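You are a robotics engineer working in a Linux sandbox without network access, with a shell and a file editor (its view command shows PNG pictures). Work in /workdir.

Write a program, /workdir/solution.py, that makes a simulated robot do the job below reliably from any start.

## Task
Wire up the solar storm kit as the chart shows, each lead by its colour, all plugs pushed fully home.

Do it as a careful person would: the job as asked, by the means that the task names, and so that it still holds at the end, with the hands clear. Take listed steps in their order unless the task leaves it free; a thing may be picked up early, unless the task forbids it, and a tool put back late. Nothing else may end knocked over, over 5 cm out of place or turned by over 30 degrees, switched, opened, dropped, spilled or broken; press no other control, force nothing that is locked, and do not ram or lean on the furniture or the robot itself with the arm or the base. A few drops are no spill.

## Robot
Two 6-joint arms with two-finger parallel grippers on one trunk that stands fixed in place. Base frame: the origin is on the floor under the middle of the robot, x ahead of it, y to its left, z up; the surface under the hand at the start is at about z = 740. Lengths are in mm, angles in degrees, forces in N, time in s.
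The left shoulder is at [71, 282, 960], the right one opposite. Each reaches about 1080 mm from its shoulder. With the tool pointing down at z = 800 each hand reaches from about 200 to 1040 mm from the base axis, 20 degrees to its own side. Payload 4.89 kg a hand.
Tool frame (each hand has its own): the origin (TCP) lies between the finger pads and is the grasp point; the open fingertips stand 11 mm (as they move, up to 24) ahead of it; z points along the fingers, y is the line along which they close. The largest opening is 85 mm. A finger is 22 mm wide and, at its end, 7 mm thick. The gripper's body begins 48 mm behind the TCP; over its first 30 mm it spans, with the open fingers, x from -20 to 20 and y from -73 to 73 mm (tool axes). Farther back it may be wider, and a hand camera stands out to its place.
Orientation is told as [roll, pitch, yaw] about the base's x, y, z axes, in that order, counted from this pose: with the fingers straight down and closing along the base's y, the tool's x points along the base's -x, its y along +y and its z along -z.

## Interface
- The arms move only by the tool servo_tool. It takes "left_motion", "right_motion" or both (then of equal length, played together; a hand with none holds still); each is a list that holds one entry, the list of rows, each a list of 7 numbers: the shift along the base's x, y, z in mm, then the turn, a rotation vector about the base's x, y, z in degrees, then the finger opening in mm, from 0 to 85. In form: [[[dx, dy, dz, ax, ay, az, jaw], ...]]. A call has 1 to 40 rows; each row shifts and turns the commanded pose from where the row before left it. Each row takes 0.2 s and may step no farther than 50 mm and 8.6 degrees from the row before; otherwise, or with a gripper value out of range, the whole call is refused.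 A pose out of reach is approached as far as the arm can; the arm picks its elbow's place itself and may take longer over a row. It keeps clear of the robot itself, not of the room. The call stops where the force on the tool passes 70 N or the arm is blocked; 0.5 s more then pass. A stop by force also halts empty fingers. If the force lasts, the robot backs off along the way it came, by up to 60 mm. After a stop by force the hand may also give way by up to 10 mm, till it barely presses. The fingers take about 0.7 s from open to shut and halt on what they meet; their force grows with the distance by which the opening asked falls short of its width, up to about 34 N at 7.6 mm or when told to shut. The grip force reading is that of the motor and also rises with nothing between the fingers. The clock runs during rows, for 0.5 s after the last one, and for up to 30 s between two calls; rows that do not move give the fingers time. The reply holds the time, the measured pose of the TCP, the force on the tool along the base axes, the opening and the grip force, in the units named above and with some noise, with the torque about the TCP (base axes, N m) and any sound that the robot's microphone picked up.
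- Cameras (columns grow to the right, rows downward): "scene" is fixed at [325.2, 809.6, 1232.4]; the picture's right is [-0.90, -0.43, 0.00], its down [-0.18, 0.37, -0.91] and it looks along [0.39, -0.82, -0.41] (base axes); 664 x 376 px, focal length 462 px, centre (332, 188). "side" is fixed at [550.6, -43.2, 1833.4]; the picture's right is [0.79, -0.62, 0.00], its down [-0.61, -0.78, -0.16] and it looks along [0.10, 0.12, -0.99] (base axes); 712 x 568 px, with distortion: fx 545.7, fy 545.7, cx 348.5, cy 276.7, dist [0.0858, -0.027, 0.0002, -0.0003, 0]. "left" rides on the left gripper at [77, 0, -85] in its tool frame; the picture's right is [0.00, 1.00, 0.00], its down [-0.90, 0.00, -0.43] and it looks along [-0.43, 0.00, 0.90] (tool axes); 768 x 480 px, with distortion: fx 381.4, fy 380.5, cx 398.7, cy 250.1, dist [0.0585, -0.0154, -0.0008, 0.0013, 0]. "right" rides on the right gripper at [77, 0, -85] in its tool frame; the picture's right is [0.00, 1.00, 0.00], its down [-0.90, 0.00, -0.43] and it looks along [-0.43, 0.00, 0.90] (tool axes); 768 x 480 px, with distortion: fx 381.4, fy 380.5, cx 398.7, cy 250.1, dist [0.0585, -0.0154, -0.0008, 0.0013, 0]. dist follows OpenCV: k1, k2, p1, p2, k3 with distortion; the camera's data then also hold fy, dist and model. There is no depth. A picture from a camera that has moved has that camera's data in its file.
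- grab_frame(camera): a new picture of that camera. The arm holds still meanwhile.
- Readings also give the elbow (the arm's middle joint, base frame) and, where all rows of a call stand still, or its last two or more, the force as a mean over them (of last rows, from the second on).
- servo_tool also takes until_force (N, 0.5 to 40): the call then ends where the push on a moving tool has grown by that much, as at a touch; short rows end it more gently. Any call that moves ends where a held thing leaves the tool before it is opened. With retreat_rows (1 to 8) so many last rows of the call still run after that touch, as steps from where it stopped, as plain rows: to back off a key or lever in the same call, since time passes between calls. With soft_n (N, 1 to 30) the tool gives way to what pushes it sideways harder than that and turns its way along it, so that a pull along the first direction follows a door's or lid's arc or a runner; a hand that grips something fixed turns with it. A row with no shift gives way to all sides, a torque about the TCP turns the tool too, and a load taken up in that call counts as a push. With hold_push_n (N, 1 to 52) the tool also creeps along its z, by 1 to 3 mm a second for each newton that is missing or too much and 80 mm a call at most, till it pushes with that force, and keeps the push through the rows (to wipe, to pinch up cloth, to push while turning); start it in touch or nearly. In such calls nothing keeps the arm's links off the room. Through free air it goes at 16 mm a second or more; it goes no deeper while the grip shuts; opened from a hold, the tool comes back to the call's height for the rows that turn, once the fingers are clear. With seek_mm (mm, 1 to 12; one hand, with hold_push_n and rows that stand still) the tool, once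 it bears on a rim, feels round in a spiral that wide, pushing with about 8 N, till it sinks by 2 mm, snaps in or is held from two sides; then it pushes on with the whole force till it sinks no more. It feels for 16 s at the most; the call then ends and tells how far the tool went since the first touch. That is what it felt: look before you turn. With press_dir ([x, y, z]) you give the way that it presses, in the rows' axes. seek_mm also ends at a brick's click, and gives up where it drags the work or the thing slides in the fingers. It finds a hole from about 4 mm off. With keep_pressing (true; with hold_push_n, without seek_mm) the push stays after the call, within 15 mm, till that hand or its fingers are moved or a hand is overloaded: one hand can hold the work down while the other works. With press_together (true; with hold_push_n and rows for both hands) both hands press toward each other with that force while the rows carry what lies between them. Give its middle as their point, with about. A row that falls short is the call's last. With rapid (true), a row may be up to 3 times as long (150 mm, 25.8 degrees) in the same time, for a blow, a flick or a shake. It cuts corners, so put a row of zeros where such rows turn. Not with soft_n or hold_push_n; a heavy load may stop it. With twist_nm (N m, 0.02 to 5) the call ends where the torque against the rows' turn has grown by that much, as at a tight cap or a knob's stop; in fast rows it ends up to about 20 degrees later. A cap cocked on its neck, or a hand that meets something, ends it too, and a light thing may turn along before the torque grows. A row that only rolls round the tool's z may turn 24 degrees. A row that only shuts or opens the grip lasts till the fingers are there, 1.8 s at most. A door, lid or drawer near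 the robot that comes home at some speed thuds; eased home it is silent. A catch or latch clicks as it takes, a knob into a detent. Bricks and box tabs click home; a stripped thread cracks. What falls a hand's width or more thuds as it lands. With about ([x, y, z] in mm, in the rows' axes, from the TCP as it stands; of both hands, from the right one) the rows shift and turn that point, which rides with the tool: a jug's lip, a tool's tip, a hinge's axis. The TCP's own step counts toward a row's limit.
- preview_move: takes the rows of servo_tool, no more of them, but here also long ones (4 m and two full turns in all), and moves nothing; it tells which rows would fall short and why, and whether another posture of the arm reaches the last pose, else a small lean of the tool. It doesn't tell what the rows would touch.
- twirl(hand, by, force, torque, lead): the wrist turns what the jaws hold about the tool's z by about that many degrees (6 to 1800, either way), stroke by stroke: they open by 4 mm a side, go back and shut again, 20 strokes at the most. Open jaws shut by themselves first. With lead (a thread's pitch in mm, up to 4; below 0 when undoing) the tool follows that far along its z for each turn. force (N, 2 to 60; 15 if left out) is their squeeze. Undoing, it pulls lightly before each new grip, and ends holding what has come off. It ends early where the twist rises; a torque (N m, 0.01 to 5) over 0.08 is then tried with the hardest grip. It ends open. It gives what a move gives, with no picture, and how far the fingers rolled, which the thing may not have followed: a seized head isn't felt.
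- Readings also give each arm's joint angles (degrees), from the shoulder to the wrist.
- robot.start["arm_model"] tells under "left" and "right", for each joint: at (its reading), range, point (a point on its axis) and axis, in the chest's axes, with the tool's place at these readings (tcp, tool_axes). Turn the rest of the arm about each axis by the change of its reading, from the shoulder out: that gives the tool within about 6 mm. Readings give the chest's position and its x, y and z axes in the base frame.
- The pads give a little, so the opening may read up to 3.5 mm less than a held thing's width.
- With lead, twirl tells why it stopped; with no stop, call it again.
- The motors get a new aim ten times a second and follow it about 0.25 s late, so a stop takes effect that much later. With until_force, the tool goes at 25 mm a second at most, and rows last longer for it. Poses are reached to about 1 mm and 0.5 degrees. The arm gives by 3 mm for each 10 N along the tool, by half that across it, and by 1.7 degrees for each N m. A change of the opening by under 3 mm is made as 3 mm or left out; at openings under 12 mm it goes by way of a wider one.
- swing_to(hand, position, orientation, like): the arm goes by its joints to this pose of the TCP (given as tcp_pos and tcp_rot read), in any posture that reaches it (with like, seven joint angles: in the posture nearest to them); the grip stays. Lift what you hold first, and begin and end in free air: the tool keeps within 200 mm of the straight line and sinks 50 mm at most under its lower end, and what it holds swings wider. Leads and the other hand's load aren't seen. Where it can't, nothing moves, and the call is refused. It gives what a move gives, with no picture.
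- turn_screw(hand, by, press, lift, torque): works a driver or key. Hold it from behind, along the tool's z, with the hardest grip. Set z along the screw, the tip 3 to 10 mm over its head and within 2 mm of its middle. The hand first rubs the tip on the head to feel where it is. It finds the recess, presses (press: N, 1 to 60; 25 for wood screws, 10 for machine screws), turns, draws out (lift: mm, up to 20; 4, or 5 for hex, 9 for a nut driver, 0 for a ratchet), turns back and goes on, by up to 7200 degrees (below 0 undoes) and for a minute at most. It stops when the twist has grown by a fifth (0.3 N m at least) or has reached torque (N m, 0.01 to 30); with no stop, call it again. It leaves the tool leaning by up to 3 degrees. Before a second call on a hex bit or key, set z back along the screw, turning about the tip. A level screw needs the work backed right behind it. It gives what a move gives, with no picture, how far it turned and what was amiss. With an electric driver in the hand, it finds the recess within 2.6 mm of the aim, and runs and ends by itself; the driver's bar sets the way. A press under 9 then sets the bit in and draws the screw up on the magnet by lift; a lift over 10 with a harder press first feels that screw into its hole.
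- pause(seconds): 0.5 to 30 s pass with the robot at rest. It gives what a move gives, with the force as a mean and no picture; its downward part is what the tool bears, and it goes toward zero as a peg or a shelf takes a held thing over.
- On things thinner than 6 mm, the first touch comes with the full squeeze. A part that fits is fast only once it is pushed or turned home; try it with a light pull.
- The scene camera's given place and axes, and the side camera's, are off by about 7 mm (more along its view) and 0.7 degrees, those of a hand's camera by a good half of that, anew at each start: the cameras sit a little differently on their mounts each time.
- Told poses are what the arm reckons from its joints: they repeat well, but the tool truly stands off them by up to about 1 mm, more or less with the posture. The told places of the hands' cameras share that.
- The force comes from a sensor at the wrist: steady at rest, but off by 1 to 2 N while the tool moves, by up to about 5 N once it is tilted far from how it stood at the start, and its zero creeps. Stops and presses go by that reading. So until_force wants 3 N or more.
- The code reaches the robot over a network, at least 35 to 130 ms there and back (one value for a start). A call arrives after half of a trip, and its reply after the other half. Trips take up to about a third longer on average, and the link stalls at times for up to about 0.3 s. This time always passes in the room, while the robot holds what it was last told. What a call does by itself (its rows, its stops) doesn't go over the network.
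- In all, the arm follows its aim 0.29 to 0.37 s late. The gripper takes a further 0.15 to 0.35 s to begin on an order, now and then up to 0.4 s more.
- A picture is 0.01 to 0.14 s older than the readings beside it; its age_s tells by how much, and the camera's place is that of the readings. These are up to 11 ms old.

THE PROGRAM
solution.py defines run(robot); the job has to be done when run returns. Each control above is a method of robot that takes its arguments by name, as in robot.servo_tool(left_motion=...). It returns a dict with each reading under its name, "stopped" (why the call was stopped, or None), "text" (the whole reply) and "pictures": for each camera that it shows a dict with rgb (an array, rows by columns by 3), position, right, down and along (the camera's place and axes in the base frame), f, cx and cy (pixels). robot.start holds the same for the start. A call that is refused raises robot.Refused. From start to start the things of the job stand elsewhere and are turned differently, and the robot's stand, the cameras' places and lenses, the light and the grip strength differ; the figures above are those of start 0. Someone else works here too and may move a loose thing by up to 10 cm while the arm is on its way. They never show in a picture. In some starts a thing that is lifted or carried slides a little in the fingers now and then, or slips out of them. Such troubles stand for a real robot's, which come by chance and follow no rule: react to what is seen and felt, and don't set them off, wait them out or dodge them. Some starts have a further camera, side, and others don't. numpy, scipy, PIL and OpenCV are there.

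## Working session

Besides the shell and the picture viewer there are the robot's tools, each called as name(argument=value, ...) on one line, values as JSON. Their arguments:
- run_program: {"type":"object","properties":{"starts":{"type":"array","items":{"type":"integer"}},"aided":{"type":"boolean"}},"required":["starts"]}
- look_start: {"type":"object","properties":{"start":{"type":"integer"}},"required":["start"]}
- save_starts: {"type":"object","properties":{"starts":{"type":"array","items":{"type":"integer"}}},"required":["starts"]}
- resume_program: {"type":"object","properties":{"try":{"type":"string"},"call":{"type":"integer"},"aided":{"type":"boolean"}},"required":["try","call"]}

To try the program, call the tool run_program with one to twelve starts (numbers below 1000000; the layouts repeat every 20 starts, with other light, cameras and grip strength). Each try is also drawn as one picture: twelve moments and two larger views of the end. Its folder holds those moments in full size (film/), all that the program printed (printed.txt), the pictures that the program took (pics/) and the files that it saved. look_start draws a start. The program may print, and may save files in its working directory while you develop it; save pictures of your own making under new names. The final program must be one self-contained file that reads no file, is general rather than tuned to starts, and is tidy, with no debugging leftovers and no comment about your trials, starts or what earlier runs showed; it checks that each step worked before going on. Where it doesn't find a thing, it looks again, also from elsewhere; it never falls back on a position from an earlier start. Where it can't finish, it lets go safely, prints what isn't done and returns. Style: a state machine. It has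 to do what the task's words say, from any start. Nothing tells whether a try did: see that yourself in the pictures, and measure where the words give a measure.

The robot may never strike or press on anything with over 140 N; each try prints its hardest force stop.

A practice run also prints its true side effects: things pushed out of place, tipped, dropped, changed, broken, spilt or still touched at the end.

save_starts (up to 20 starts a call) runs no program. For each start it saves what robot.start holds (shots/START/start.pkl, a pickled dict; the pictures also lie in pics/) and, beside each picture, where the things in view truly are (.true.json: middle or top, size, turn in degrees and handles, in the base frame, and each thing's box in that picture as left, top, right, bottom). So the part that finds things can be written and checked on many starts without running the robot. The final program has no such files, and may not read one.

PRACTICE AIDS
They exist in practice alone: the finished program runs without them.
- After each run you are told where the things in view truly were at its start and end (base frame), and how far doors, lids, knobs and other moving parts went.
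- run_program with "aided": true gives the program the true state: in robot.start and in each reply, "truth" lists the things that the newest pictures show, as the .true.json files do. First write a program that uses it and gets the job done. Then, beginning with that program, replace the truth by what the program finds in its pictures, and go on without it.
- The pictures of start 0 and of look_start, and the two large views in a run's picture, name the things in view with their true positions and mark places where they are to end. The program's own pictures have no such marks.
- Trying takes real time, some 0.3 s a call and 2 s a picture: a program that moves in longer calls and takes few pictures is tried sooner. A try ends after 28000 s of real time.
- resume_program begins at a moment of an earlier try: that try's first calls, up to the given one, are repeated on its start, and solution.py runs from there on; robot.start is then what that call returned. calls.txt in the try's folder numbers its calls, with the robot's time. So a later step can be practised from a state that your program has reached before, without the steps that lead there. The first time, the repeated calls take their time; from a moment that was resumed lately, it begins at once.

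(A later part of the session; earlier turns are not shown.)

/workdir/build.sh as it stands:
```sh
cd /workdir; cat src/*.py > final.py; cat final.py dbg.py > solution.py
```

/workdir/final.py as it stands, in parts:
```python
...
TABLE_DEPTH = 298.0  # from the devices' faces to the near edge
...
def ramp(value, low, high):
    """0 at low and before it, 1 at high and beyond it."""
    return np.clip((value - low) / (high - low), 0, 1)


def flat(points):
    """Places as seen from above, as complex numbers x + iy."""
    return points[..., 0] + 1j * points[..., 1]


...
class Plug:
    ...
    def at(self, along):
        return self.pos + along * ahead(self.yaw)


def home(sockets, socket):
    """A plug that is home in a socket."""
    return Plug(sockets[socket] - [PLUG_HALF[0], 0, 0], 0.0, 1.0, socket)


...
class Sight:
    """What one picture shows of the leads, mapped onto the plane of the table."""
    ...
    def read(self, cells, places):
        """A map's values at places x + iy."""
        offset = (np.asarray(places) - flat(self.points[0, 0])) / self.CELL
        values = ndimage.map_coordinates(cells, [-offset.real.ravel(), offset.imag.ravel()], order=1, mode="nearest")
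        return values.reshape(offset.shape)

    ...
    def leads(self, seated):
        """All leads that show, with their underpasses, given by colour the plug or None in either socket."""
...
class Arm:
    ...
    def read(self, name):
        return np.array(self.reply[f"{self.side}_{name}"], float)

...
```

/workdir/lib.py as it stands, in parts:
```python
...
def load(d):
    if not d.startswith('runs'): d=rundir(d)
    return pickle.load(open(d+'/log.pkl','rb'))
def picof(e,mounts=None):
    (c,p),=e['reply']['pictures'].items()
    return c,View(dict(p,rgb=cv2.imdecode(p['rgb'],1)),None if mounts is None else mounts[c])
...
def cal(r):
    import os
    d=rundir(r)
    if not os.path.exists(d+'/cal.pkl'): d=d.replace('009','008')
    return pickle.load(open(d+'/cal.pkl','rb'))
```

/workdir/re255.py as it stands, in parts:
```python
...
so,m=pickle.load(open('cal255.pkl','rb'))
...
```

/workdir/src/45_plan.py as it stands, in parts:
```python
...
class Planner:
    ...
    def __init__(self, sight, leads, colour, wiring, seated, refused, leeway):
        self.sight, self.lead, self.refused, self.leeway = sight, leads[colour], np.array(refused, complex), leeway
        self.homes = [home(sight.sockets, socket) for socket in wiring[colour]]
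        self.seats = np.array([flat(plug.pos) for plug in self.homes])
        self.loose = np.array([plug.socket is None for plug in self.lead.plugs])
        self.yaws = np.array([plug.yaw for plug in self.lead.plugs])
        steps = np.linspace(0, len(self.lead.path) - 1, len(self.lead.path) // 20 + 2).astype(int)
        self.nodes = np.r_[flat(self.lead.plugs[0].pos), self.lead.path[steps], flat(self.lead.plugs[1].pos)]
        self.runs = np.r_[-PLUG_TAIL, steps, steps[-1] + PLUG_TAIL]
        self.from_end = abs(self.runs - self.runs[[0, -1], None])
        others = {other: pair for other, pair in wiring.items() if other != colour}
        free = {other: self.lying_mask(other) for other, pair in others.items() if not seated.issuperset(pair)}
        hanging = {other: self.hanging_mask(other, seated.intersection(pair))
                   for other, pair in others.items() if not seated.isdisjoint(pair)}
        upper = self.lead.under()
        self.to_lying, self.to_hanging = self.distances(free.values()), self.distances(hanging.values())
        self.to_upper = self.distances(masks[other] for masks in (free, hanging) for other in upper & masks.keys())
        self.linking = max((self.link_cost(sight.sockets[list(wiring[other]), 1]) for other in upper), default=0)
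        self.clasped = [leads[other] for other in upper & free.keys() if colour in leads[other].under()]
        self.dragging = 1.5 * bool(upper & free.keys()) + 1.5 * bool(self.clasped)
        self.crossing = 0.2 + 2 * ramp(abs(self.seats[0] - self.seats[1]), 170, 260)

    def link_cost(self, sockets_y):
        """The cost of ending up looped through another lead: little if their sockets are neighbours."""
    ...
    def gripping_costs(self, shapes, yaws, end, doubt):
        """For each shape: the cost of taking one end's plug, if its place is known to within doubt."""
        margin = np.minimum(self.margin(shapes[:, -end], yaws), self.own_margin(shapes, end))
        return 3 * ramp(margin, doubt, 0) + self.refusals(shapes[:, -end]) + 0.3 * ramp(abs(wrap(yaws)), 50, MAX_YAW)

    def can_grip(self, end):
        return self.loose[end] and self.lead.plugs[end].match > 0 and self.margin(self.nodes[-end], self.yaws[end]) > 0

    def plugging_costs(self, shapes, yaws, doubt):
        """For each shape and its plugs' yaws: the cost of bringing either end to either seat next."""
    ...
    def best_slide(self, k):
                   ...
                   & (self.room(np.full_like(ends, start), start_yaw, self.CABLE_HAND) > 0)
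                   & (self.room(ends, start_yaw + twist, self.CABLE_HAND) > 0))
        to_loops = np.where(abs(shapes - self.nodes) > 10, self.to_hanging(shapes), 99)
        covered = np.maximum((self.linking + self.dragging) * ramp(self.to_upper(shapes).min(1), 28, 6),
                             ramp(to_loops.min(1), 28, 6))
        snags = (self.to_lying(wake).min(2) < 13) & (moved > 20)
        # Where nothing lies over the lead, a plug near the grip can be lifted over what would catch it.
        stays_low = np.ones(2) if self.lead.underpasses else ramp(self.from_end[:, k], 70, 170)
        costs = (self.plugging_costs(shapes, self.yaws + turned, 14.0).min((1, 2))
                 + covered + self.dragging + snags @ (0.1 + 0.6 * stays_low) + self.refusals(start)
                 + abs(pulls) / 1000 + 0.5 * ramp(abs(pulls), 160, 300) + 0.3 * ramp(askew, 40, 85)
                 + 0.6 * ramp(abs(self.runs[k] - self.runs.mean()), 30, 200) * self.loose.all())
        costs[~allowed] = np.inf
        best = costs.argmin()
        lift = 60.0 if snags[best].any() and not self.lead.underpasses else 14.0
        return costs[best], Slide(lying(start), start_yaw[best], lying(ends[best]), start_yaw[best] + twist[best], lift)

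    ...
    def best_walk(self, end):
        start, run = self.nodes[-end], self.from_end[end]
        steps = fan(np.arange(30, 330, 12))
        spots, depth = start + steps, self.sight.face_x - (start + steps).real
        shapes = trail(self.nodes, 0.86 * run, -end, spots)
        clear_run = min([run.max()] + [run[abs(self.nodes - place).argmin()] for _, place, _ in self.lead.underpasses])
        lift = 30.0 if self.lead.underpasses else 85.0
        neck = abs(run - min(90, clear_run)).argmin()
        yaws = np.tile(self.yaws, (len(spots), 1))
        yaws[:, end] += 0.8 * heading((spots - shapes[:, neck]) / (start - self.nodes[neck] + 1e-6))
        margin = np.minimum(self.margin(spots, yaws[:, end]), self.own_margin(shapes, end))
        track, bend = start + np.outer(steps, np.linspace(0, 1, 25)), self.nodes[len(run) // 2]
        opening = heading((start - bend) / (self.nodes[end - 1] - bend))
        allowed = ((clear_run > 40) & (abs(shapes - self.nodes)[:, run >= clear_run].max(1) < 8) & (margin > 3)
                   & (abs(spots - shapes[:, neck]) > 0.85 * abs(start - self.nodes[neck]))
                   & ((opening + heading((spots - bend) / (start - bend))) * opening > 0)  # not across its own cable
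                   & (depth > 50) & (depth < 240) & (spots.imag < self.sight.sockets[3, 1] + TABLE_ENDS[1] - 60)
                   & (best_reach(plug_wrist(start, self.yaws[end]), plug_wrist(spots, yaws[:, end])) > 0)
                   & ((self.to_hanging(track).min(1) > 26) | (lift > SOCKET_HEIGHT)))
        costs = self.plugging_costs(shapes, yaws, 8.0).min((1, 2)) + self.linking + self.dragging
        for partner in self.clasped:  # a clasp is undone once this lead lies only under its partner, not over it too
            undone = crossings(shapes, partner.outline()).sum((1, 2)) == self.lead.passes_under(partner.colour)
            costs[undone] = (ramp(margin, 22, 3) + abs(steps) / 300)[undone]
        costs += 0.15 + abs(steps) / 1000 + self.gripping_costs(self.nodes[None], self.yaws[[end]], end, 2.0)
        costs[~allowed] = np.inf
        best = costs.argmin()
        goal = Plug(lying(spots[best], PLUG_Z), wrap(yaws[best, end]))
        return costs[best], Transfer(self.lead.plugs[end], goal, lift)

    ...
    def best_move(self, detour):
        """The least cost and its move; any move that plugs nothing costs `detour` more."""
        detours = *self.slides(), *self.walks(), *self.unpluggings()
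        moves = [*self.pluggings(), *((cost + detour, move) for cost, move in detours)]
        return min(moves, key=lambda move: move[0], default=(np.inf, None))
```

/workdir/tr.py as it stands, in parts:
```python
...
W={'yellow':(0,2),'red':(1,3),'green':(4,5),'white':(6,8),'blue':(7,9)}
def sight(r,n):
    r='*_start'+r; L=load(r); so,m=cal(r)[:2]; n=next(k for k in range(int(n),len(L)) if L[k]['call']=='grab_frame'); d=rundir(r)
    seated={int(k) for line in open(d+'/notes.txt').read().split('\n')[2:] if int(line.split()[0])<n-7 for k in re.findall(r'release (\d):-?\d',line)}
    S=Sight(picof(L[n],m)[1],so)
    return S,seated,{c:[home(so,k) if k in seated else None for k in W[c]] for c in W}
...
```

View /workdir/v/a.png

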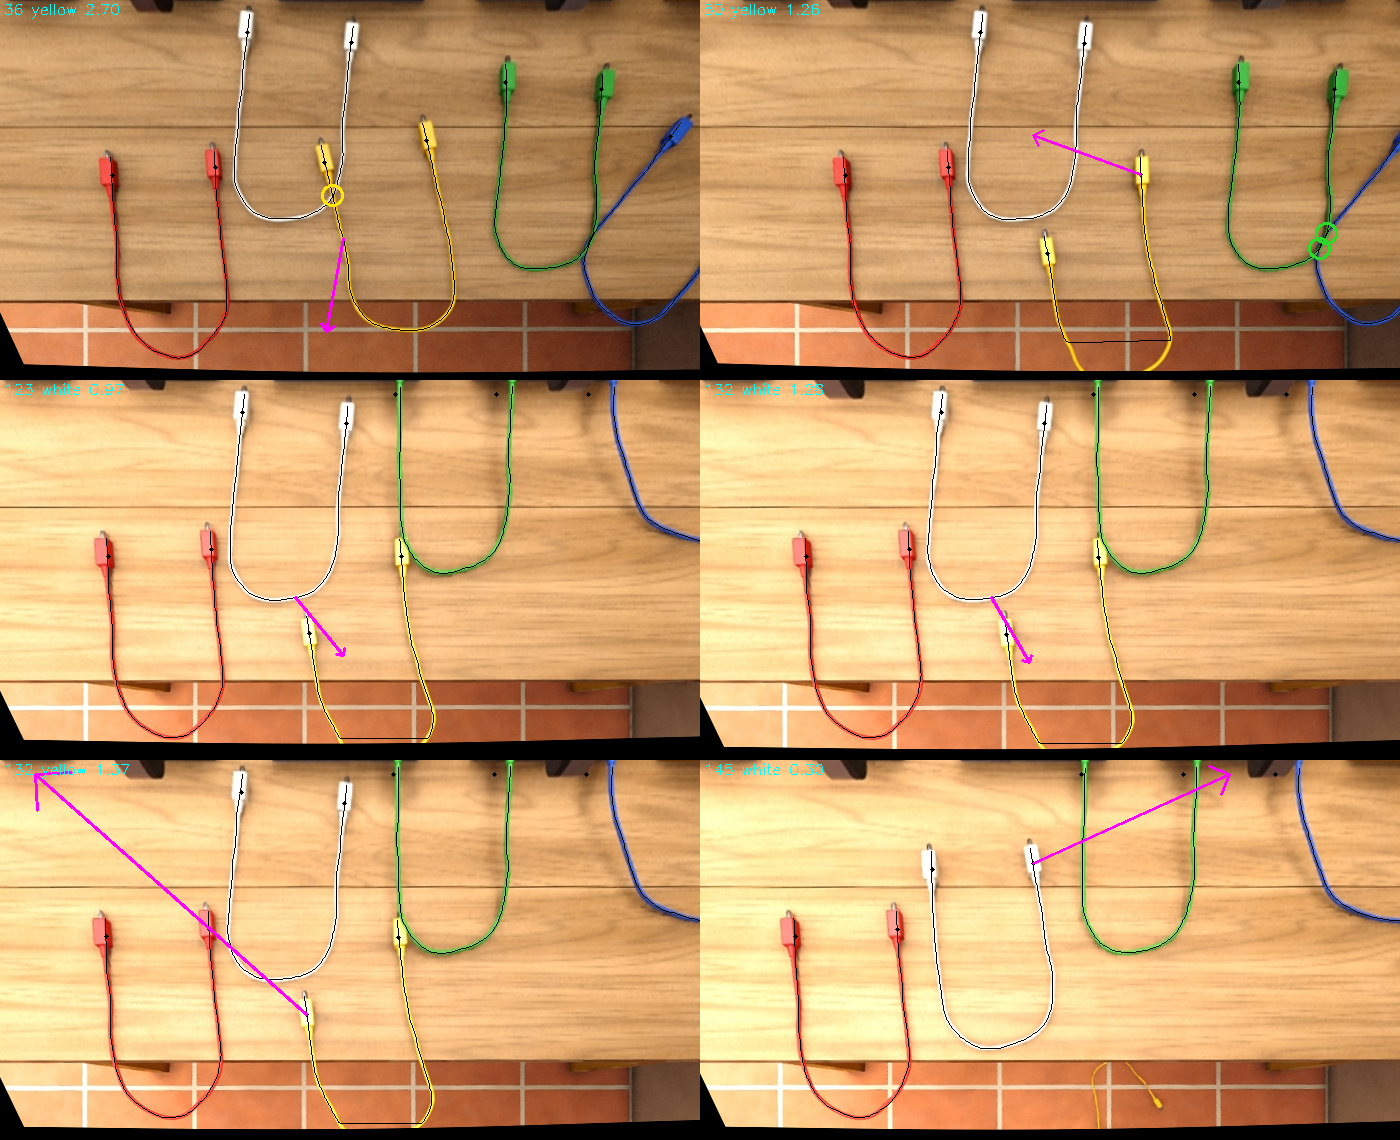

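```bash
cd /workdir && cp -r src src_021 && cp final.py final_021.py && python - <<'EOF'
p='src/45_plan.py'; s=open(p).read()
s=s.replace('''        self.crossing = 0.2 + 2 * ramp(abs(self.seats[0] - self.seats[1]), 170, 260)
''','''        self.crossing = 0.2 + 2 * ramp(abs(self.seats[0] - self.seats[1]), 170, 260)
        self.strays = [plug for other in leads.keys() - {colour} for plug in leads[other].plugs if plug.socket is None]
''')
s=s.replace('''    def can_grip(self, end):
''','''    def shoving_costs(self, grip, shapes):
        """For each shape that a node is drawn into: the cost of shoving another lead's plug toward the table's edge.

        The cable is stiff, so near the grip it goes along with the hand even where it is slack.
        """
        trailed = shapes - self.nodes
        pushed = np.outer(trailed[:, grip], ramp(abs(self.runs - self.runs[grip]), 260, 80))
        ways = np.where(abs(pushed) > abs(trailed), pushed, trailed)[..., None] + 1e-6
        costs = np.zeros(len(shapes))
        for plug in self.strays:
            offsets = np.array([flat(plug.at(along)) for along in (-14, 0, 14)]) - self.nodes[:, None]
            shares = np.clip((offsets / ways).real, 0, 1)
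            met = (shares > 0) & (abs(shares * ways - offsets) < 20) & (abs(ways) > 5)
            depths = self.sight.face_x - plug.pos[0] - (1 - shares) * ways.real
            costs = np.maximum(costs, 5 * (met * ramp(depths, TABLE_DEPTH - 63, TABLE_DEPTH - 23)).max((1, 2)))
        return costs

    def can_grip(self, end):
''')
s=s.replace('''        costs = (self.plugging_costs(shapes, self.yaws + turned, 14.0).min((1, 2))
''','''        costs = (self.plugging_costs(shapes, self.yaws + turned, 14.0).min((1, 2)) + self.shoving_costs(k, shapes)
''')
s=s.replace('''        costs += 0.15 + abs(steps) / 1000 + self.gripping_costs(self.nodes[None], self.yaws[[end]], end, 2.0)
''','''        costs += 0.15 + abs(steps) / 1000 + self.gripping_costs(self.nodes[None], self.yaws[[end]], end, 2.0)
        costs += self.shoving_costs(-end, shapes)
''')
open(p,'w').write(s)
EOF
python re255.py
cat > diffplan.py <<'EOF'
from tr import *
from multiprocessing import Pool
cv2.setNumThreads(1)
OLD={}; exec(''.join(open(f).read() for f in sorted(glob.glob('/workdir/src_021/*.py'))),sys.modules.setdefault('old',type(sys)('old')).__dict__); OLD=sys.modules['old']
def one(d):
    L=load(d); so,m=pickle.load(open(d+'/cal.pkl','rb'))[:2]; PL=pickle.load(open(d+'/plans.pkl','rb')); out=[]
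    for p in PL:
        S=Sight(picof(L[p['n']],m)[1],so); leads=S.leads({c:[home(so,k) if k in p['seated'] else None for k in W[c]] for c in W})
        if p['colour'] not in leads: continue
        rel=lambda q:'%d,%d'%(S.face_x-q[0],q[1]-so[3,1])
        def txt(mv): return '-' if mv is None else ('slide %s>%s'%(rel(mv.start),rel(mv.end)) if hasattr(mv,'start') else 'move %s>%s'%(rel(mv.plug.pos),rel(mv.goal.pos)))
        (c0,m0),(c1,m1)=(P(S,leads,p['colour'],W,p['seated'],p['refused'],p['leeway']).best_move(p['detour']) for P in (OLD.Planner,Planner))
        out.append(txt(m0)!=txt(m1) or abs(c0-c1)>.05) 
        if out[-1]: print(d[5:],'L%d'%(int(d.split('start')[1])%20),p['n'],p['colour'],'%.2f %s  =>  %.2f %s'%(c0,txt(m0),c1,txt(m1)),flush=True)
    return out
if __name__=='__main__':
    R=sum(Pool(2).map(one,[d for d in sorted(glob.glob('runs/'+sys.argv[1])) if glob.glob(d+'/plans.pkl')],1),[]); print(sum(R),'of',len(R))
EOF
time python diffplan.py '01[2-9]_*'
```

```text
36 yellow 2.70 Slide 237,9 331,25 lift 60.0 {'y': ['162,27', '139,-73'], 'w': ['31,104', '42,1']} 0.2s
50 yellow 1.26 Transfer 174,-55 135,52 lift 85.0 {'y': ['253,38', '174,-55'], 'w': ['31,104', '42,1']} 0.1s
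123 white 1.21 Slide 219,70 287,187 lift 14.0 {'y': ['253,37', '175,-53'], 'w': ['32,104', '43,1']} 0.3s
132 white 1.30 Transfer 42,0 13,-195 lift 85.0 {'y': ['254,38', '176,-52'], 'w': ['32,104', '42,0']} 0.2s
132 yellow 1.37 Transfer 254,38 14,310 lift 85.0 {'y': ['254,38', '176,-52'], 'w': ['32,104', '42,0']} 0.1s
145 white 0.30 Transfer 103,0 13,-195 lift 85.0 {'w': ['108,101', '103,0']} 0.2s
012_start152 L12 109 yellow 1.08 slide 272,57>385,77  =>  2.17 slide 177,117>110,234
013_start175 L15 96 white 0.97 slide 215,43>280,6  =>  1.19 slide 219,63>286,180
013_start175 L15 103 white 1.28 slide 219,73>284,36  =>  1.30 move 44,0>14,-195
015_start195 L15 101 white 0.98 slide 218,54>289,28  =>  1.00 slide 218,54>291,115
016_start216 L16 259 green 1.63 slide 195,-169>232,41  =>  2.18 slide 195,-169>168,-17
016_start216 L16 270 green 2.86 slide 281,-209>368,-106  =>  5.09 move 163,-127>14,-148
016_start216 L16 280 green 2.90 slide 265,-198>382,-131  =>  5.09 move 163,-129>14,-148
016_start216 L16 294 green 1.42 slide 278,-295>393,-295  =>  1.52 slide 278,-295>405,-248
016_start216 L16 332 green 5.07 slide 258,-304>392,-226  =>  5.17 slide 238,-303>373,-226
019_start215 L15 131 white 0.98 slide 218,60>283,23  =>  1.02 slide 215,41>287,102
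10 of 752
real	5m50.231s
user	10m58.944s
sys	0m4.559s
```

View /workdir/v/a.png

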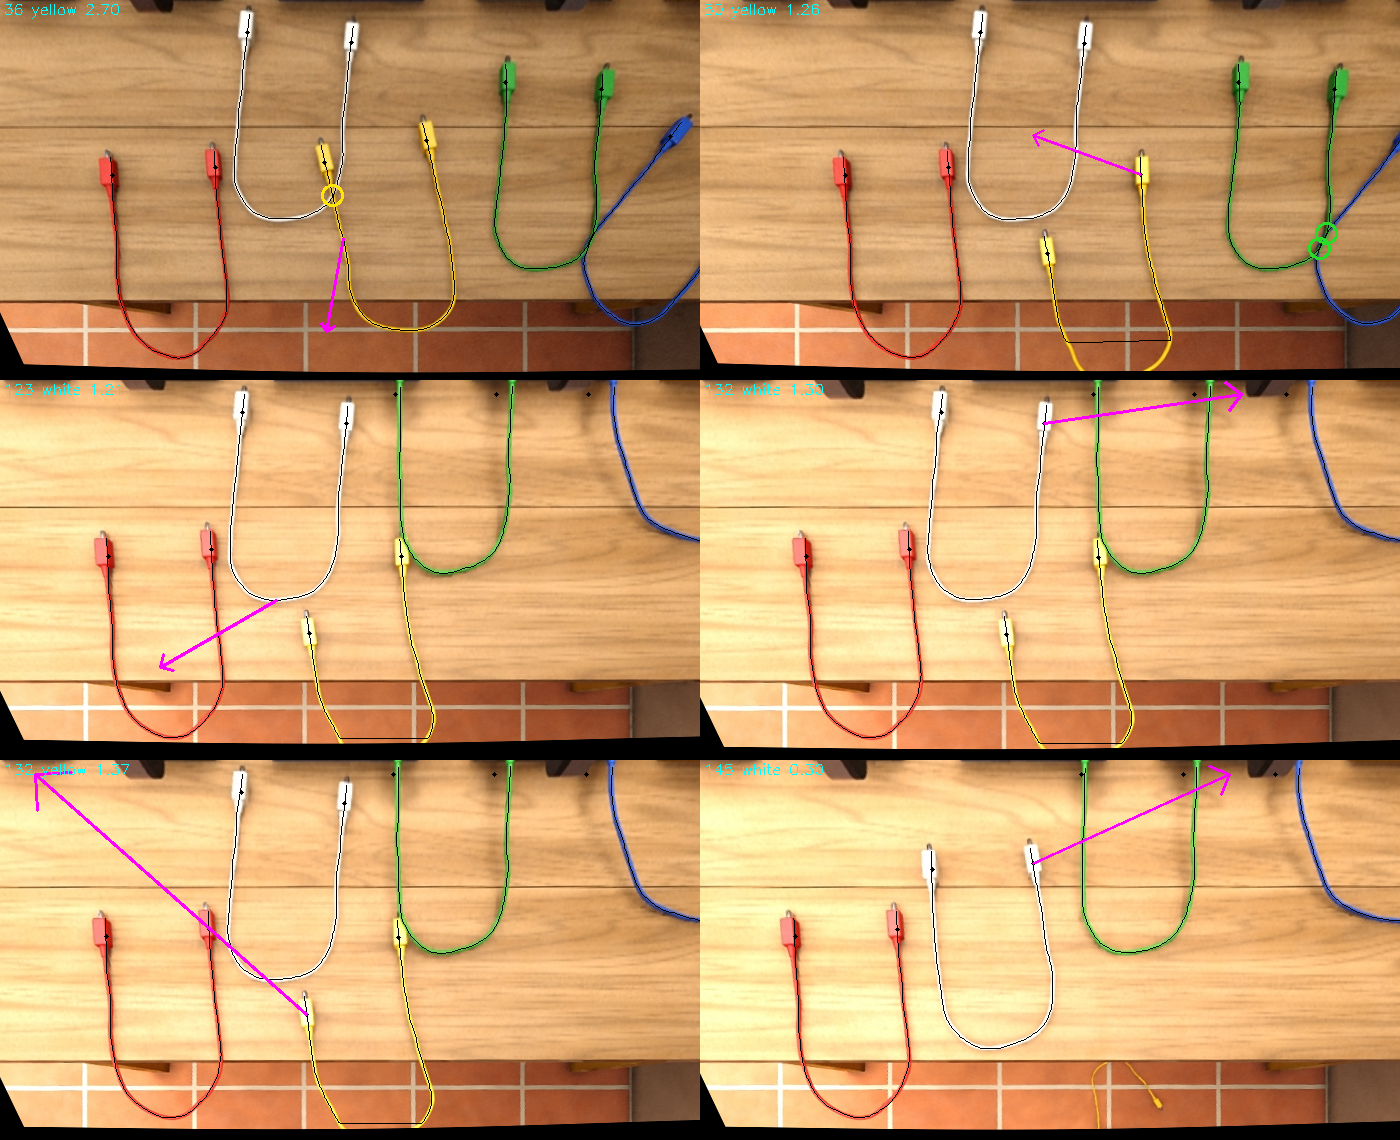

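```bash
cd /workdir && sh build.sh && awk 'length>120' final.py | wc -l && python mock.py 0 600 2>&1 | tail -12
```

```text
0
Not done: the white lead is not plugged in at both ends.
Not done: the green lead is not plugged in at both ends.
Not done: the blue lead is not plugged in at both ends.

1 2s - find_kit  | read_chart  | measure  
23 34s - survey y<w g<w r w 
28 39s W plan {78,-14@10 57,-115@10 u:} 0.26 57,-115>#6 | pick fit1.00/1 g13.0 | carry  | insert push0.0 feel0.0(0.0,1.0) feel0.0(0.0,1.0) | withdraw  | set_down  
46 67s W plan {78,-14@10 57,-115@10 u:} 1.26 57,-115>#6 | pick fit1.00/1 g13.0 | carry  | insert push5.0 <snap> push10.0 | release 6:none 
62 91s W plan {78,-14@10 57,-115@10 u:} 1.26 57,-115>#6 | pick fit1.00/1 g13.0 | carry  | insert <snap> push10.0 | release 6:none 
76 110s W plan {78,-14@10 57,-115@10 u:} 1.26 57,-115>#6 | pick fit1.00/1 g13.0 | carry  | in
real 194 cpu 192
```

run_program(starts=[255,275,295,315,335,272,292,276], aided=false)

```text
start 255: the program ran to its end; ended at 412 s after 246 calls; force stops 0; side effects: none; picture: runs/022_start255/film.png
truly, at the start (base frame, mm): red lead middle [576.0, 240.0, 741.0]; red plug middle [685.0, 301.0, 746.0], turned -86.0 degrees; red plug middle [693.0, 197.0, 746.0], turned -86.0 degrees; yellow lead middle [598.0, 12.0, 743.0]; yellow plug middle [698.0, 87.0, 747.0], turned -77.0 degrees; yellow plug middle [721.0, -15.0, 746.0], turned -78.0 degrees; white lead middle [710.0, 124.0, 743.0]; white plug middle [828.0, 164.0, 746.0], turned -96.0 degrees; white plug middle [818.0, 60.0, 746.0], turned -96.0 degrees; green lead middle [662.0, -135.0, 744.0]; green plug middle [779.0, -95.0, 746.0], turned -91.0 degrees; green plug middle [772.0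, -191.0, 746.0], turned -96.0 degrees; blue lead middle [605.0, -237.0, 743.0]; blue plug middle [725.0, -263.0, 746.0], turned -128.0 degrees; blue plug middle [667.0, -346.0, 746.0], turned -127.0 degrees
truly, at the end (base frame, mm): red lead middle [739.0, 147.0, 763.0]; red plug middle [846.0, 235.0, 785.0], turned -90.0 degrees; red plug middle [846.0, 60.0, 785.0], turned -90.0 degrees; yellow lead middle [754.0, 239.0, 762.0]; yellow plug middle [846.0, 370.0, 785.0], turned -89.0 degrees; yellow plug middle [846.0, 108.0, 785.0], turned -90.0 degrees; white lead middle [752.0, -215.0, 774.0]; white plug middle [846.0, -290.0, 785.0], turned -90.0 degrees; white plug middle [846.0, -135.0, 785.0], turned -90.0 degrees; green lead middle [735.0, -37.0, 762.0]; green plug middle [846.0, 12.0, 785.0], turned -90.0 degrees; green plug middle [846.0, -89.0, 785.0], turned -90.0 degrees; blue lead middle [748.0, -298.0, 761.0]; blue plug middle [846.0, -181.0, 785.0], turned -90.0 degrees; blue plug middle [846.0, -415.0, 785.0], turned -90.0 degrees

start 275: the program ran to its end; ended at 373 s after 222 calls; force stops 0; side effects: none; picture: runs/022_start275/film.png
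truly, at the start (base frame, mm): red lead middle [576.0, 240.0, 741.0]; red plug middle [685.0, 300.0, 746.0], turned -86.0 degrees; red plug middle [693.0, 197.0, 746.0], turned -86.0 degrees; yellow lead middle [598.0, 12.0, 743.0]; yellow plug middle [698.0, 87.0, 747.0], turned -77.0 degrees; yellow plug middle [721.0, -15.0, 746.0], turned -78.0 degrees; white lead middle [710.0, 124.0, 743.0]; white plug middle [828.0, 164.0, 746.0], turned -96.0 degrees; white plug middle [818.0, 60.0, 746.0], turned -96.0 degrees; green lead middle [662.0, -135.0, 744.0]; green plug middle [779.0, -95.0, 746.0], turned -91.0 degrees; green plug middle [772.0, -192.0, 746.0], turned -96.0 degrees; blue lead middle [605.0, -237.0, 743.0]; blue plug middle [725.0, -263.0, 746.0], turned -128.0 degrees; blue plug middle [667.0, -347.0, 746.0], turned -127.0 degrees
truly, at the end (base frame, mm): red lead middle [740.0, 148.0, 761.0]; red plug middle [846.0, 235.0, 785.0], turned -90.0 degrees; red plug middle [846.0, 60.0, 785.0], turned -90.0 degrees; yellow lead middle [753.0, 235.0, 766.0]; yellow plug middle [846.0, 370.0, 784.0], turned -89.0 degrees; yellow plug middle [846.0, 108.0, 785.0], turned -90.0 degrees; white lead middle [749.0, -208.0, 777.0]; white plug middle [846.0, -290.0, 785.0], turned -90.0 degrees; white plug middle [846.0, -135.0, 784.0], turned -90.0 degrees; green lead middle [735.0, -39.0, 762.0]; green plug middle [846.0, 12.0, 785.0], turned -90.0 degrees; green plug middle [846.0, -89.0, 785.0], turned -90.0 degrees; blue lead middle [748.0, -298.0, 761.0]; blue plug middle [846.0, -181.0, 785.0], turned -90.0 degrees; blue plug middle [846.0, -415.0, 785.0], turned -90.0 degrees

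start 295: the program ran to its end; ended at 428 s after 247 calls; force stops 0; side effects: none; picture: runs/022_start295/film.png
truly, at the start (base frame, mm): red lead middle [576.0, 240.0, 741.0]; red plug middle [685.0, 300.0, 746.0], turned -86.0 degrees; red plug middle [693.0, 197.0, 746.0], turned -86.0 degrees; yellow lead middle [598.0, 12.0, 743.0]; yellow plug middle [698.0, 87.0, 747.0], turned -77.0 degrees; yellow plug middle [721.0, -15.0, 746.0], turned -78.0 degrees; white lead middle [710.0, 124.0, 743.0]; white plug middle [828.0, 164.0, 746.0], turned -96.0 degrees; white plug middle [818.0, 60.0, 746.0], turned -96.0 degrees; green lead middle [662.0, -135.0, 744.0]; green plug middle [779.0, -95.0, 746.0], turned -91.0 degrees; green plug middle [772.0, -192.0, 746.0], turned -96.0 degrees; blue lead middle [605.0, -237.0, 743.0]; blue plug middle [725.0, -263.0, 746.0], turned -128.0 degrees; blue plug middle [667.0, -347.0, 746.0], turned -127.0 degrees
truly, at the end (base frame, mm): red lead middle [740.0, 148.0, 762.0]; red plug middle [846.0, 235.0, 785.0], turned -90.0 degrees; red plug middle [846.0, 60.0, 785.0], turned -90.0 degrees; yellow lead middle [754.0, 243.0, 767.0]; yellow plug middle [846.0, 370.0, 785.0], turned -90.0 degrees; yellow plug middle [846.0, 108.0, 785.0], turned -90.0 degrees; white lead middle [750.0, -210.0, 777.0]; white plug middle [846.0, -290.0, 785.0], turned -91.0 degrees; white plug middle [846.0, -135.0, 785.0], turned -90.0 degrees; green lead middle [735.0, -39.0, 763.0]; green plug middle [846.0, 12.0, 785.0], turned -90.0 degrees; green plug middle [846.0, -89.0, 785.0], turned -90.0 degrees; blue lead middle [748.0, -298.0, 763.0]; blue plug middle [846.0, -181.0, 785.0], turned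 -90.0 degrees; blue plug middle [846.0, -415.0, 785.0], turned -90.0 degrees

start 315: the program ran to its end; ended at 395 s after 225 calls; force stops 0; side effects: none; picture: runs/022_start315/film.png
truly, at the start (base frame, mm): red lead middle [576.0, 240.0, 741.0]; red plug middle [685.0, 301.0, 746.0], turned -86.0 degrees; red plug middle [693.0, 197.0, 746.0], turned -86.0 degrees; yellow lead middle [598.0, 12.0, 743.0]; yellow plug middle [698.0, 87.0, 747.0], turned -77.0 degrees; yellow plug middle [721.0, -15.0, 746.0], turned -78.0 degrees; white lead middle [710.0, 124.0, 743.0]; white plug middle [828.0, 164.0, 746.0], turned -96.0 degrees; white plug middle [818.0, 60.0, 746.0], turned -96.0 degrees; green lead middle [662.0, -135.0, 744.0]; green plug middle [779.0, -95.0, 746.0], turned -91.0 degrees; green plug middle [772.0, -191.0, 746.0], turned -96.0 degrees; blue lead middle [605.0, -237.0, 743.0]; blue plug middle [725.0, -263.0, 746.0], turned -128.0 degrees; blue plug middle [667.0, -346.0, 746.0], turned -127.0 degrees
truly, at the end (base frame, mm): red lead middle [740.0, 148.0, 763.0]; red plug middle [846.0, 235.0, 786.0], turned -90.0 degrees; red plug middle [846.0, 60.0, 785.0], turned -90.0 degrees; yellow lead middle [752.0, 237.0, 767.0]; yellow plug middle [845.0, 370.0, 785.0], turned -90.0 degrees; yellow plug middle [846.0, 108.0, 785.0], turned -90.0 degrees; white lead middle [750.0, -211.0, 777.0]; white plug middle [846.0, -290.0, 785.0], turned -90.0 degrees; white plug middle [846.0, -135.0, 785.0], turned -89.0 degrees; green lead middle [735.0, -39.0, 763.0]; green plug middle [846.0, 12.0, 785.0], turned -90.0 degrees; green plug middle [846.0, -89.0, 785.0], turned -90.0 degrees; blue lead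 middle [748.0, -298.0, 763.0]; blue plug middle [846.0, -181.0, 786.0], turned -90.0 degrees; blue plug middle [846.0, -415.0, 785.0], turned -90.0 degrees

start 335: the program ran to its end; ended at 399 s after 246 calls; force stops 0; side effects: none; picture: runs/022_start335/film.png
truly, at the start (base frame, mm): red lead middle [576.0, 240.0, 741.0]; red plug middle [685.0, 300.0, 746.0], turned -86.0 degrees; red plug middle [693.0, 197.0, 746.0], turned -86.0 degrees; yellow lead middle [598.0, 12.0, 743.0]; yellow plug middle [698.0, 87.0, 747.0], turned -77.0 degrees; yellow plug middle [721.0, -15.0, 746.0], turned -78.0 degrees; white lead middle [710.0, 124.0, 743.0]; white plug middle [828.0, 164.0, 746.0], turned -96.0 degrees; white plug middle [818.0, 60.0, 746.0], turned -96.0 degrees; green lead middle [662.0, -135.0, 744.0]; green plug middle [779.0, -95.0, 746.0], turned -91.0 degrees; green plug middle [772.0, -192.0, 746.0], turned -96.0 degrees; blue lead middle [605.0, -237.0, 743.0]; blue plug middle [725.0, -263.0, 746.0], turned -128.0 degrees; blue plug middle [667.0, -347.0, 746.0], turned -127.0 degrees
truly, at the end (base frame, mm): red lead middle [739.0, 146.0, 762.0]; red plug middle [846.0, 235.0, 785.0], turned -89.0 degrees; red plug middle [846.0, 60.0, 785.0], turned -90.0 degrees; yellow lead middle [754.0, 239.0, 767.0]; yellow plug middle [846.0, 370.0, 785.0], turned -90.0 degrees; yellow plug middle [846.0, 108.0, 785.0], turned -90.0 degrees; white lead middle [760.0, -210.0, 764.0]; white plug middle [846.0, -290.0, 785.0], turned -90.0 degrees; white plug middle [846.0, -135.0, 785.0], turned -90.0 degrees; green lead middle [735.0, -39.0, 762.0]; green plug middle [846.0, 12.0, 785.0], turned -90.0 degrees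; green plug middle [846.0, -89.0, 785.0], turned -90.0 degrees; blue lead middle [748.0, -298.0, 762.0]; blue plug middle [846.0, -181.0, 785.0], turned -90.0 degrees; blue plug middle [846.0, -415.0, 785.0], turned -90.0 degrees

start 272: the program ran to its end; ended at 363 s after 215 calls; force stops 0; side effects: none; picture: runs/022_start272/film.png
truly, at the start (base frame, mm): red lead middle [601.0, 374.0, 743.0]; red plug middle [685.0, 467.0, 746.0], turned -67.0 degrees; red plug middle [726.0, 371.0, 746.0], turned -67.0 degrees; yellow lead middle [520.0, 88.0, 744.0]; yellow plug middle [635.0, 141.0, 746.0], turned -88.0 degrees; yellow plug middle [632.0, 37.0, 746.0], turned -90.0 degrees; white lead middle [531.0, 125.0, 743.0]; white plug middle [635.0, 193.0, 746.0], turned -81.0 degrees; white plug middle [651.0, 90.0, 746.0], turned -82.0 degrees; green lead middle [485.0, -79.0, 742.0]; green plug middle [607.0, -53.0, 746.0], turned -103.0 degrees; green plug middle [585.0, -154.0, 746.0], turned -103.0 degrees; blue lead middle [545.0, -265.0, 743.0]; blue plug middle [661.0, -219.0, 746.0], turned -93.0 degrees; blue plug middle [656.0, -323.0, 746.0], turned -93.0 degrees
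truly, at the end (base frame, mm): red lead middle [653.0, 192.0, 777.0]; red plug middle [746.0, 110.0, 785.0], turned -90.0 degrees; red plug middle [746.0, 285.0, 785.0], turned -89.0 degrees; yellow lead middle [654.0, 289.0, 761.0]; yellow plug middle [746.0, 420.0, 785.0], turned -90.0 degrees; yellow plug middle [746.0, 158.0, 785.0], turned -90.0 degrees; white lead middle [651.0, -169.0, 773.0]; white plug middle [746.0, -240.0, 785.0], turned -90.0 degrees; white plug middle [745.0, -85.0, 785.0], turned -89.0 degrees; green lead middle [635.0, 13.0, 763.0]; green plug middle [746.0, 62.0, 785.0], turned -90.0 degrees; green plug middle [746.0, -39.0, 785.0], turned -90.0 degrees; blue lead middle [648.0, -248.0, 762.0]; blue plug middle [746.0, -131.0, 785.0], turned -90.0 degrees; blue plug middle [746.0, -365.0, 785.0], turned -90.0 degrees

start 292: the program ran to its end; ended at 366 s after 214 calls; force stops 0; side effects: none; picture: runs/022_start292/film.png
truly, at the start (base frame, mm): red lead middle [601.0, 374.0, 743.0]; red plug middle [685.0, 467.0, 746.0], turned -67.0 degrees; red plug middle [726.0, 371.0, 746.0], turned -67.0 degrees; yellow lead middle [520.0, 88.0, 744.0]; yellow plug middle [635.0, 141.0, 746.0], turned -88.0 degrees; yellow plug middle [632.0, 37.0, 746.0], turned -90.0 degrees; white lead middle [531.0, 125.0, 743.0]; white plug middle [635.0, 193.0, 746.0], turned -81.0 degrees; white plug middle [651.0, 90.0, 746.0], turned -82.0 degrees; green lead middle [485.0, -79.0, 742.0]; green plug middle [607.0, -53.0, 746.0], turned -103.0 degrees; green plug middle [585.0, -154.0, 746.0], turned -103.0 degrees; blue lead middle [545.0, -265.0, 743.0]; blue plug middle [661.0, -219.0, 746.0], turned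 -93.0 degrees; blue plug middle [656.0, -323.0, 746.0], turned -93.0 degrees
truly, at the end (base frame, mm): red lead middle [653.0, 192.0, 779.0]; red plug middle [746.0, 110.0, 786.0], turned -90.0 degrees; red plug middle [746.0, 285.0, 786.0], turned -90.0 degrees; yellow lead middle [654.0, 289.0, 761.0]; yellow plug middle [746.0, 420.0, 785.0], turned -89.0 degrees; yellow plug middle [746.0, 158.0, 785.0], turned -91.0 degrees; white lead middle [651.0, -170.0, 774.0]; white plug middle [746.0, -240.0, 785.0], turned -90.0 degrees; white plug middle [746.0, -85.0, 786.0], turned -90.0 degrees; green lead middle [635.0, 12.0, 764.0]; green plug middle [746.0, 62.0, 785.0], turned -90.0 degrees; green plug middle [746.0, -39.0, 786.0], turned -90.0 degrees; blue lead middle [648.0, -248.0, 763.0]; blue plug middle [746.0, -131.0, 786.0], turned -90.0 degrees; blue plug middle [746.0, -365.0, 786.0], turned -90.0 degrees

start 276: the program ran to its end; ended at 357 s after 203 calls; force stops 0; side effects: none; picture: runs/022_start276/film.png
truly, at the start (base frame, mm): red lead middle [647.0, 490.0, 743.0]; red plug middle [762.0, 539.0, 746.0], turned -92.0 degrees; red plug middle [759.0, 435.0, 746.0], turned -92.0 degrees; yellow lead middle [587.0, 111.0, 743.0]; yellow plug middle [684.0, 191.0, 746.0], turned -75.0 degrees; yellow plug middle [710.0, 90.0, 746.0], turned -75.0 degrees; white lead middle [609.0, 68.0, 748.0]; white plug middle [714.0, 133.0, 746.0], turned -84.0 degrees; white plug middle [724.0, 29.0, 747.0], turned -84.0 degrees; green lead middle [579.0, -84.0, 743.0]; green plug middle [658.0, 13.0, 746.0], turned -64.0 degrees; green plug middle [704.0, -80.0, 746.0], turned -64.0 degrees; blue lead middle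 [651.0, -258.0, 743.0]; blue plug middle [759.0, -197.0, 746.0], turned -85.0 degrees; blue plug middle [768.0, -301.0, 746.0], turned -85.0 degrees
truly, at the end (base frame, mm): red lead middle [711.0, 250.0, 765.0]; red plug middle [796.0, 160.0, 785.0], turned -90.0 degrees; red plug middle [796.0, 335.0, 785.0], turned -89.0 degrees; yellow lead middle [703.0, 339.0, 764.0]; yellow plug middle [796.0, 470.0, 785.0], turned -90.0 degrees; yellow plug middle [796.0, 208.0, 785.0], turned -90.0 degrees; white lead middle [705.0, -118.0, 777.0]; white plug middle [796.0, -190.0, 785.0], turned -90.0 degrees; white plug middle [796.0, -35.0, 785.0], turned -90.0 degrees; green lead middle [685.0, 65.0, 762.0]; green plug middle [796.0, 112.0, 785.0], turned -90.0 degrees; green plug middle [796.0, 11.0, 785.0], turned -91.0 degrees; blue lead middle [698.0, -198.0, 762.0]; blue plug middle [796.0, -81.0, 785.0], turned -90.0 degrees; blue plug middle [796.0, -315.0, 785.0], turned -90.0 degrees
```

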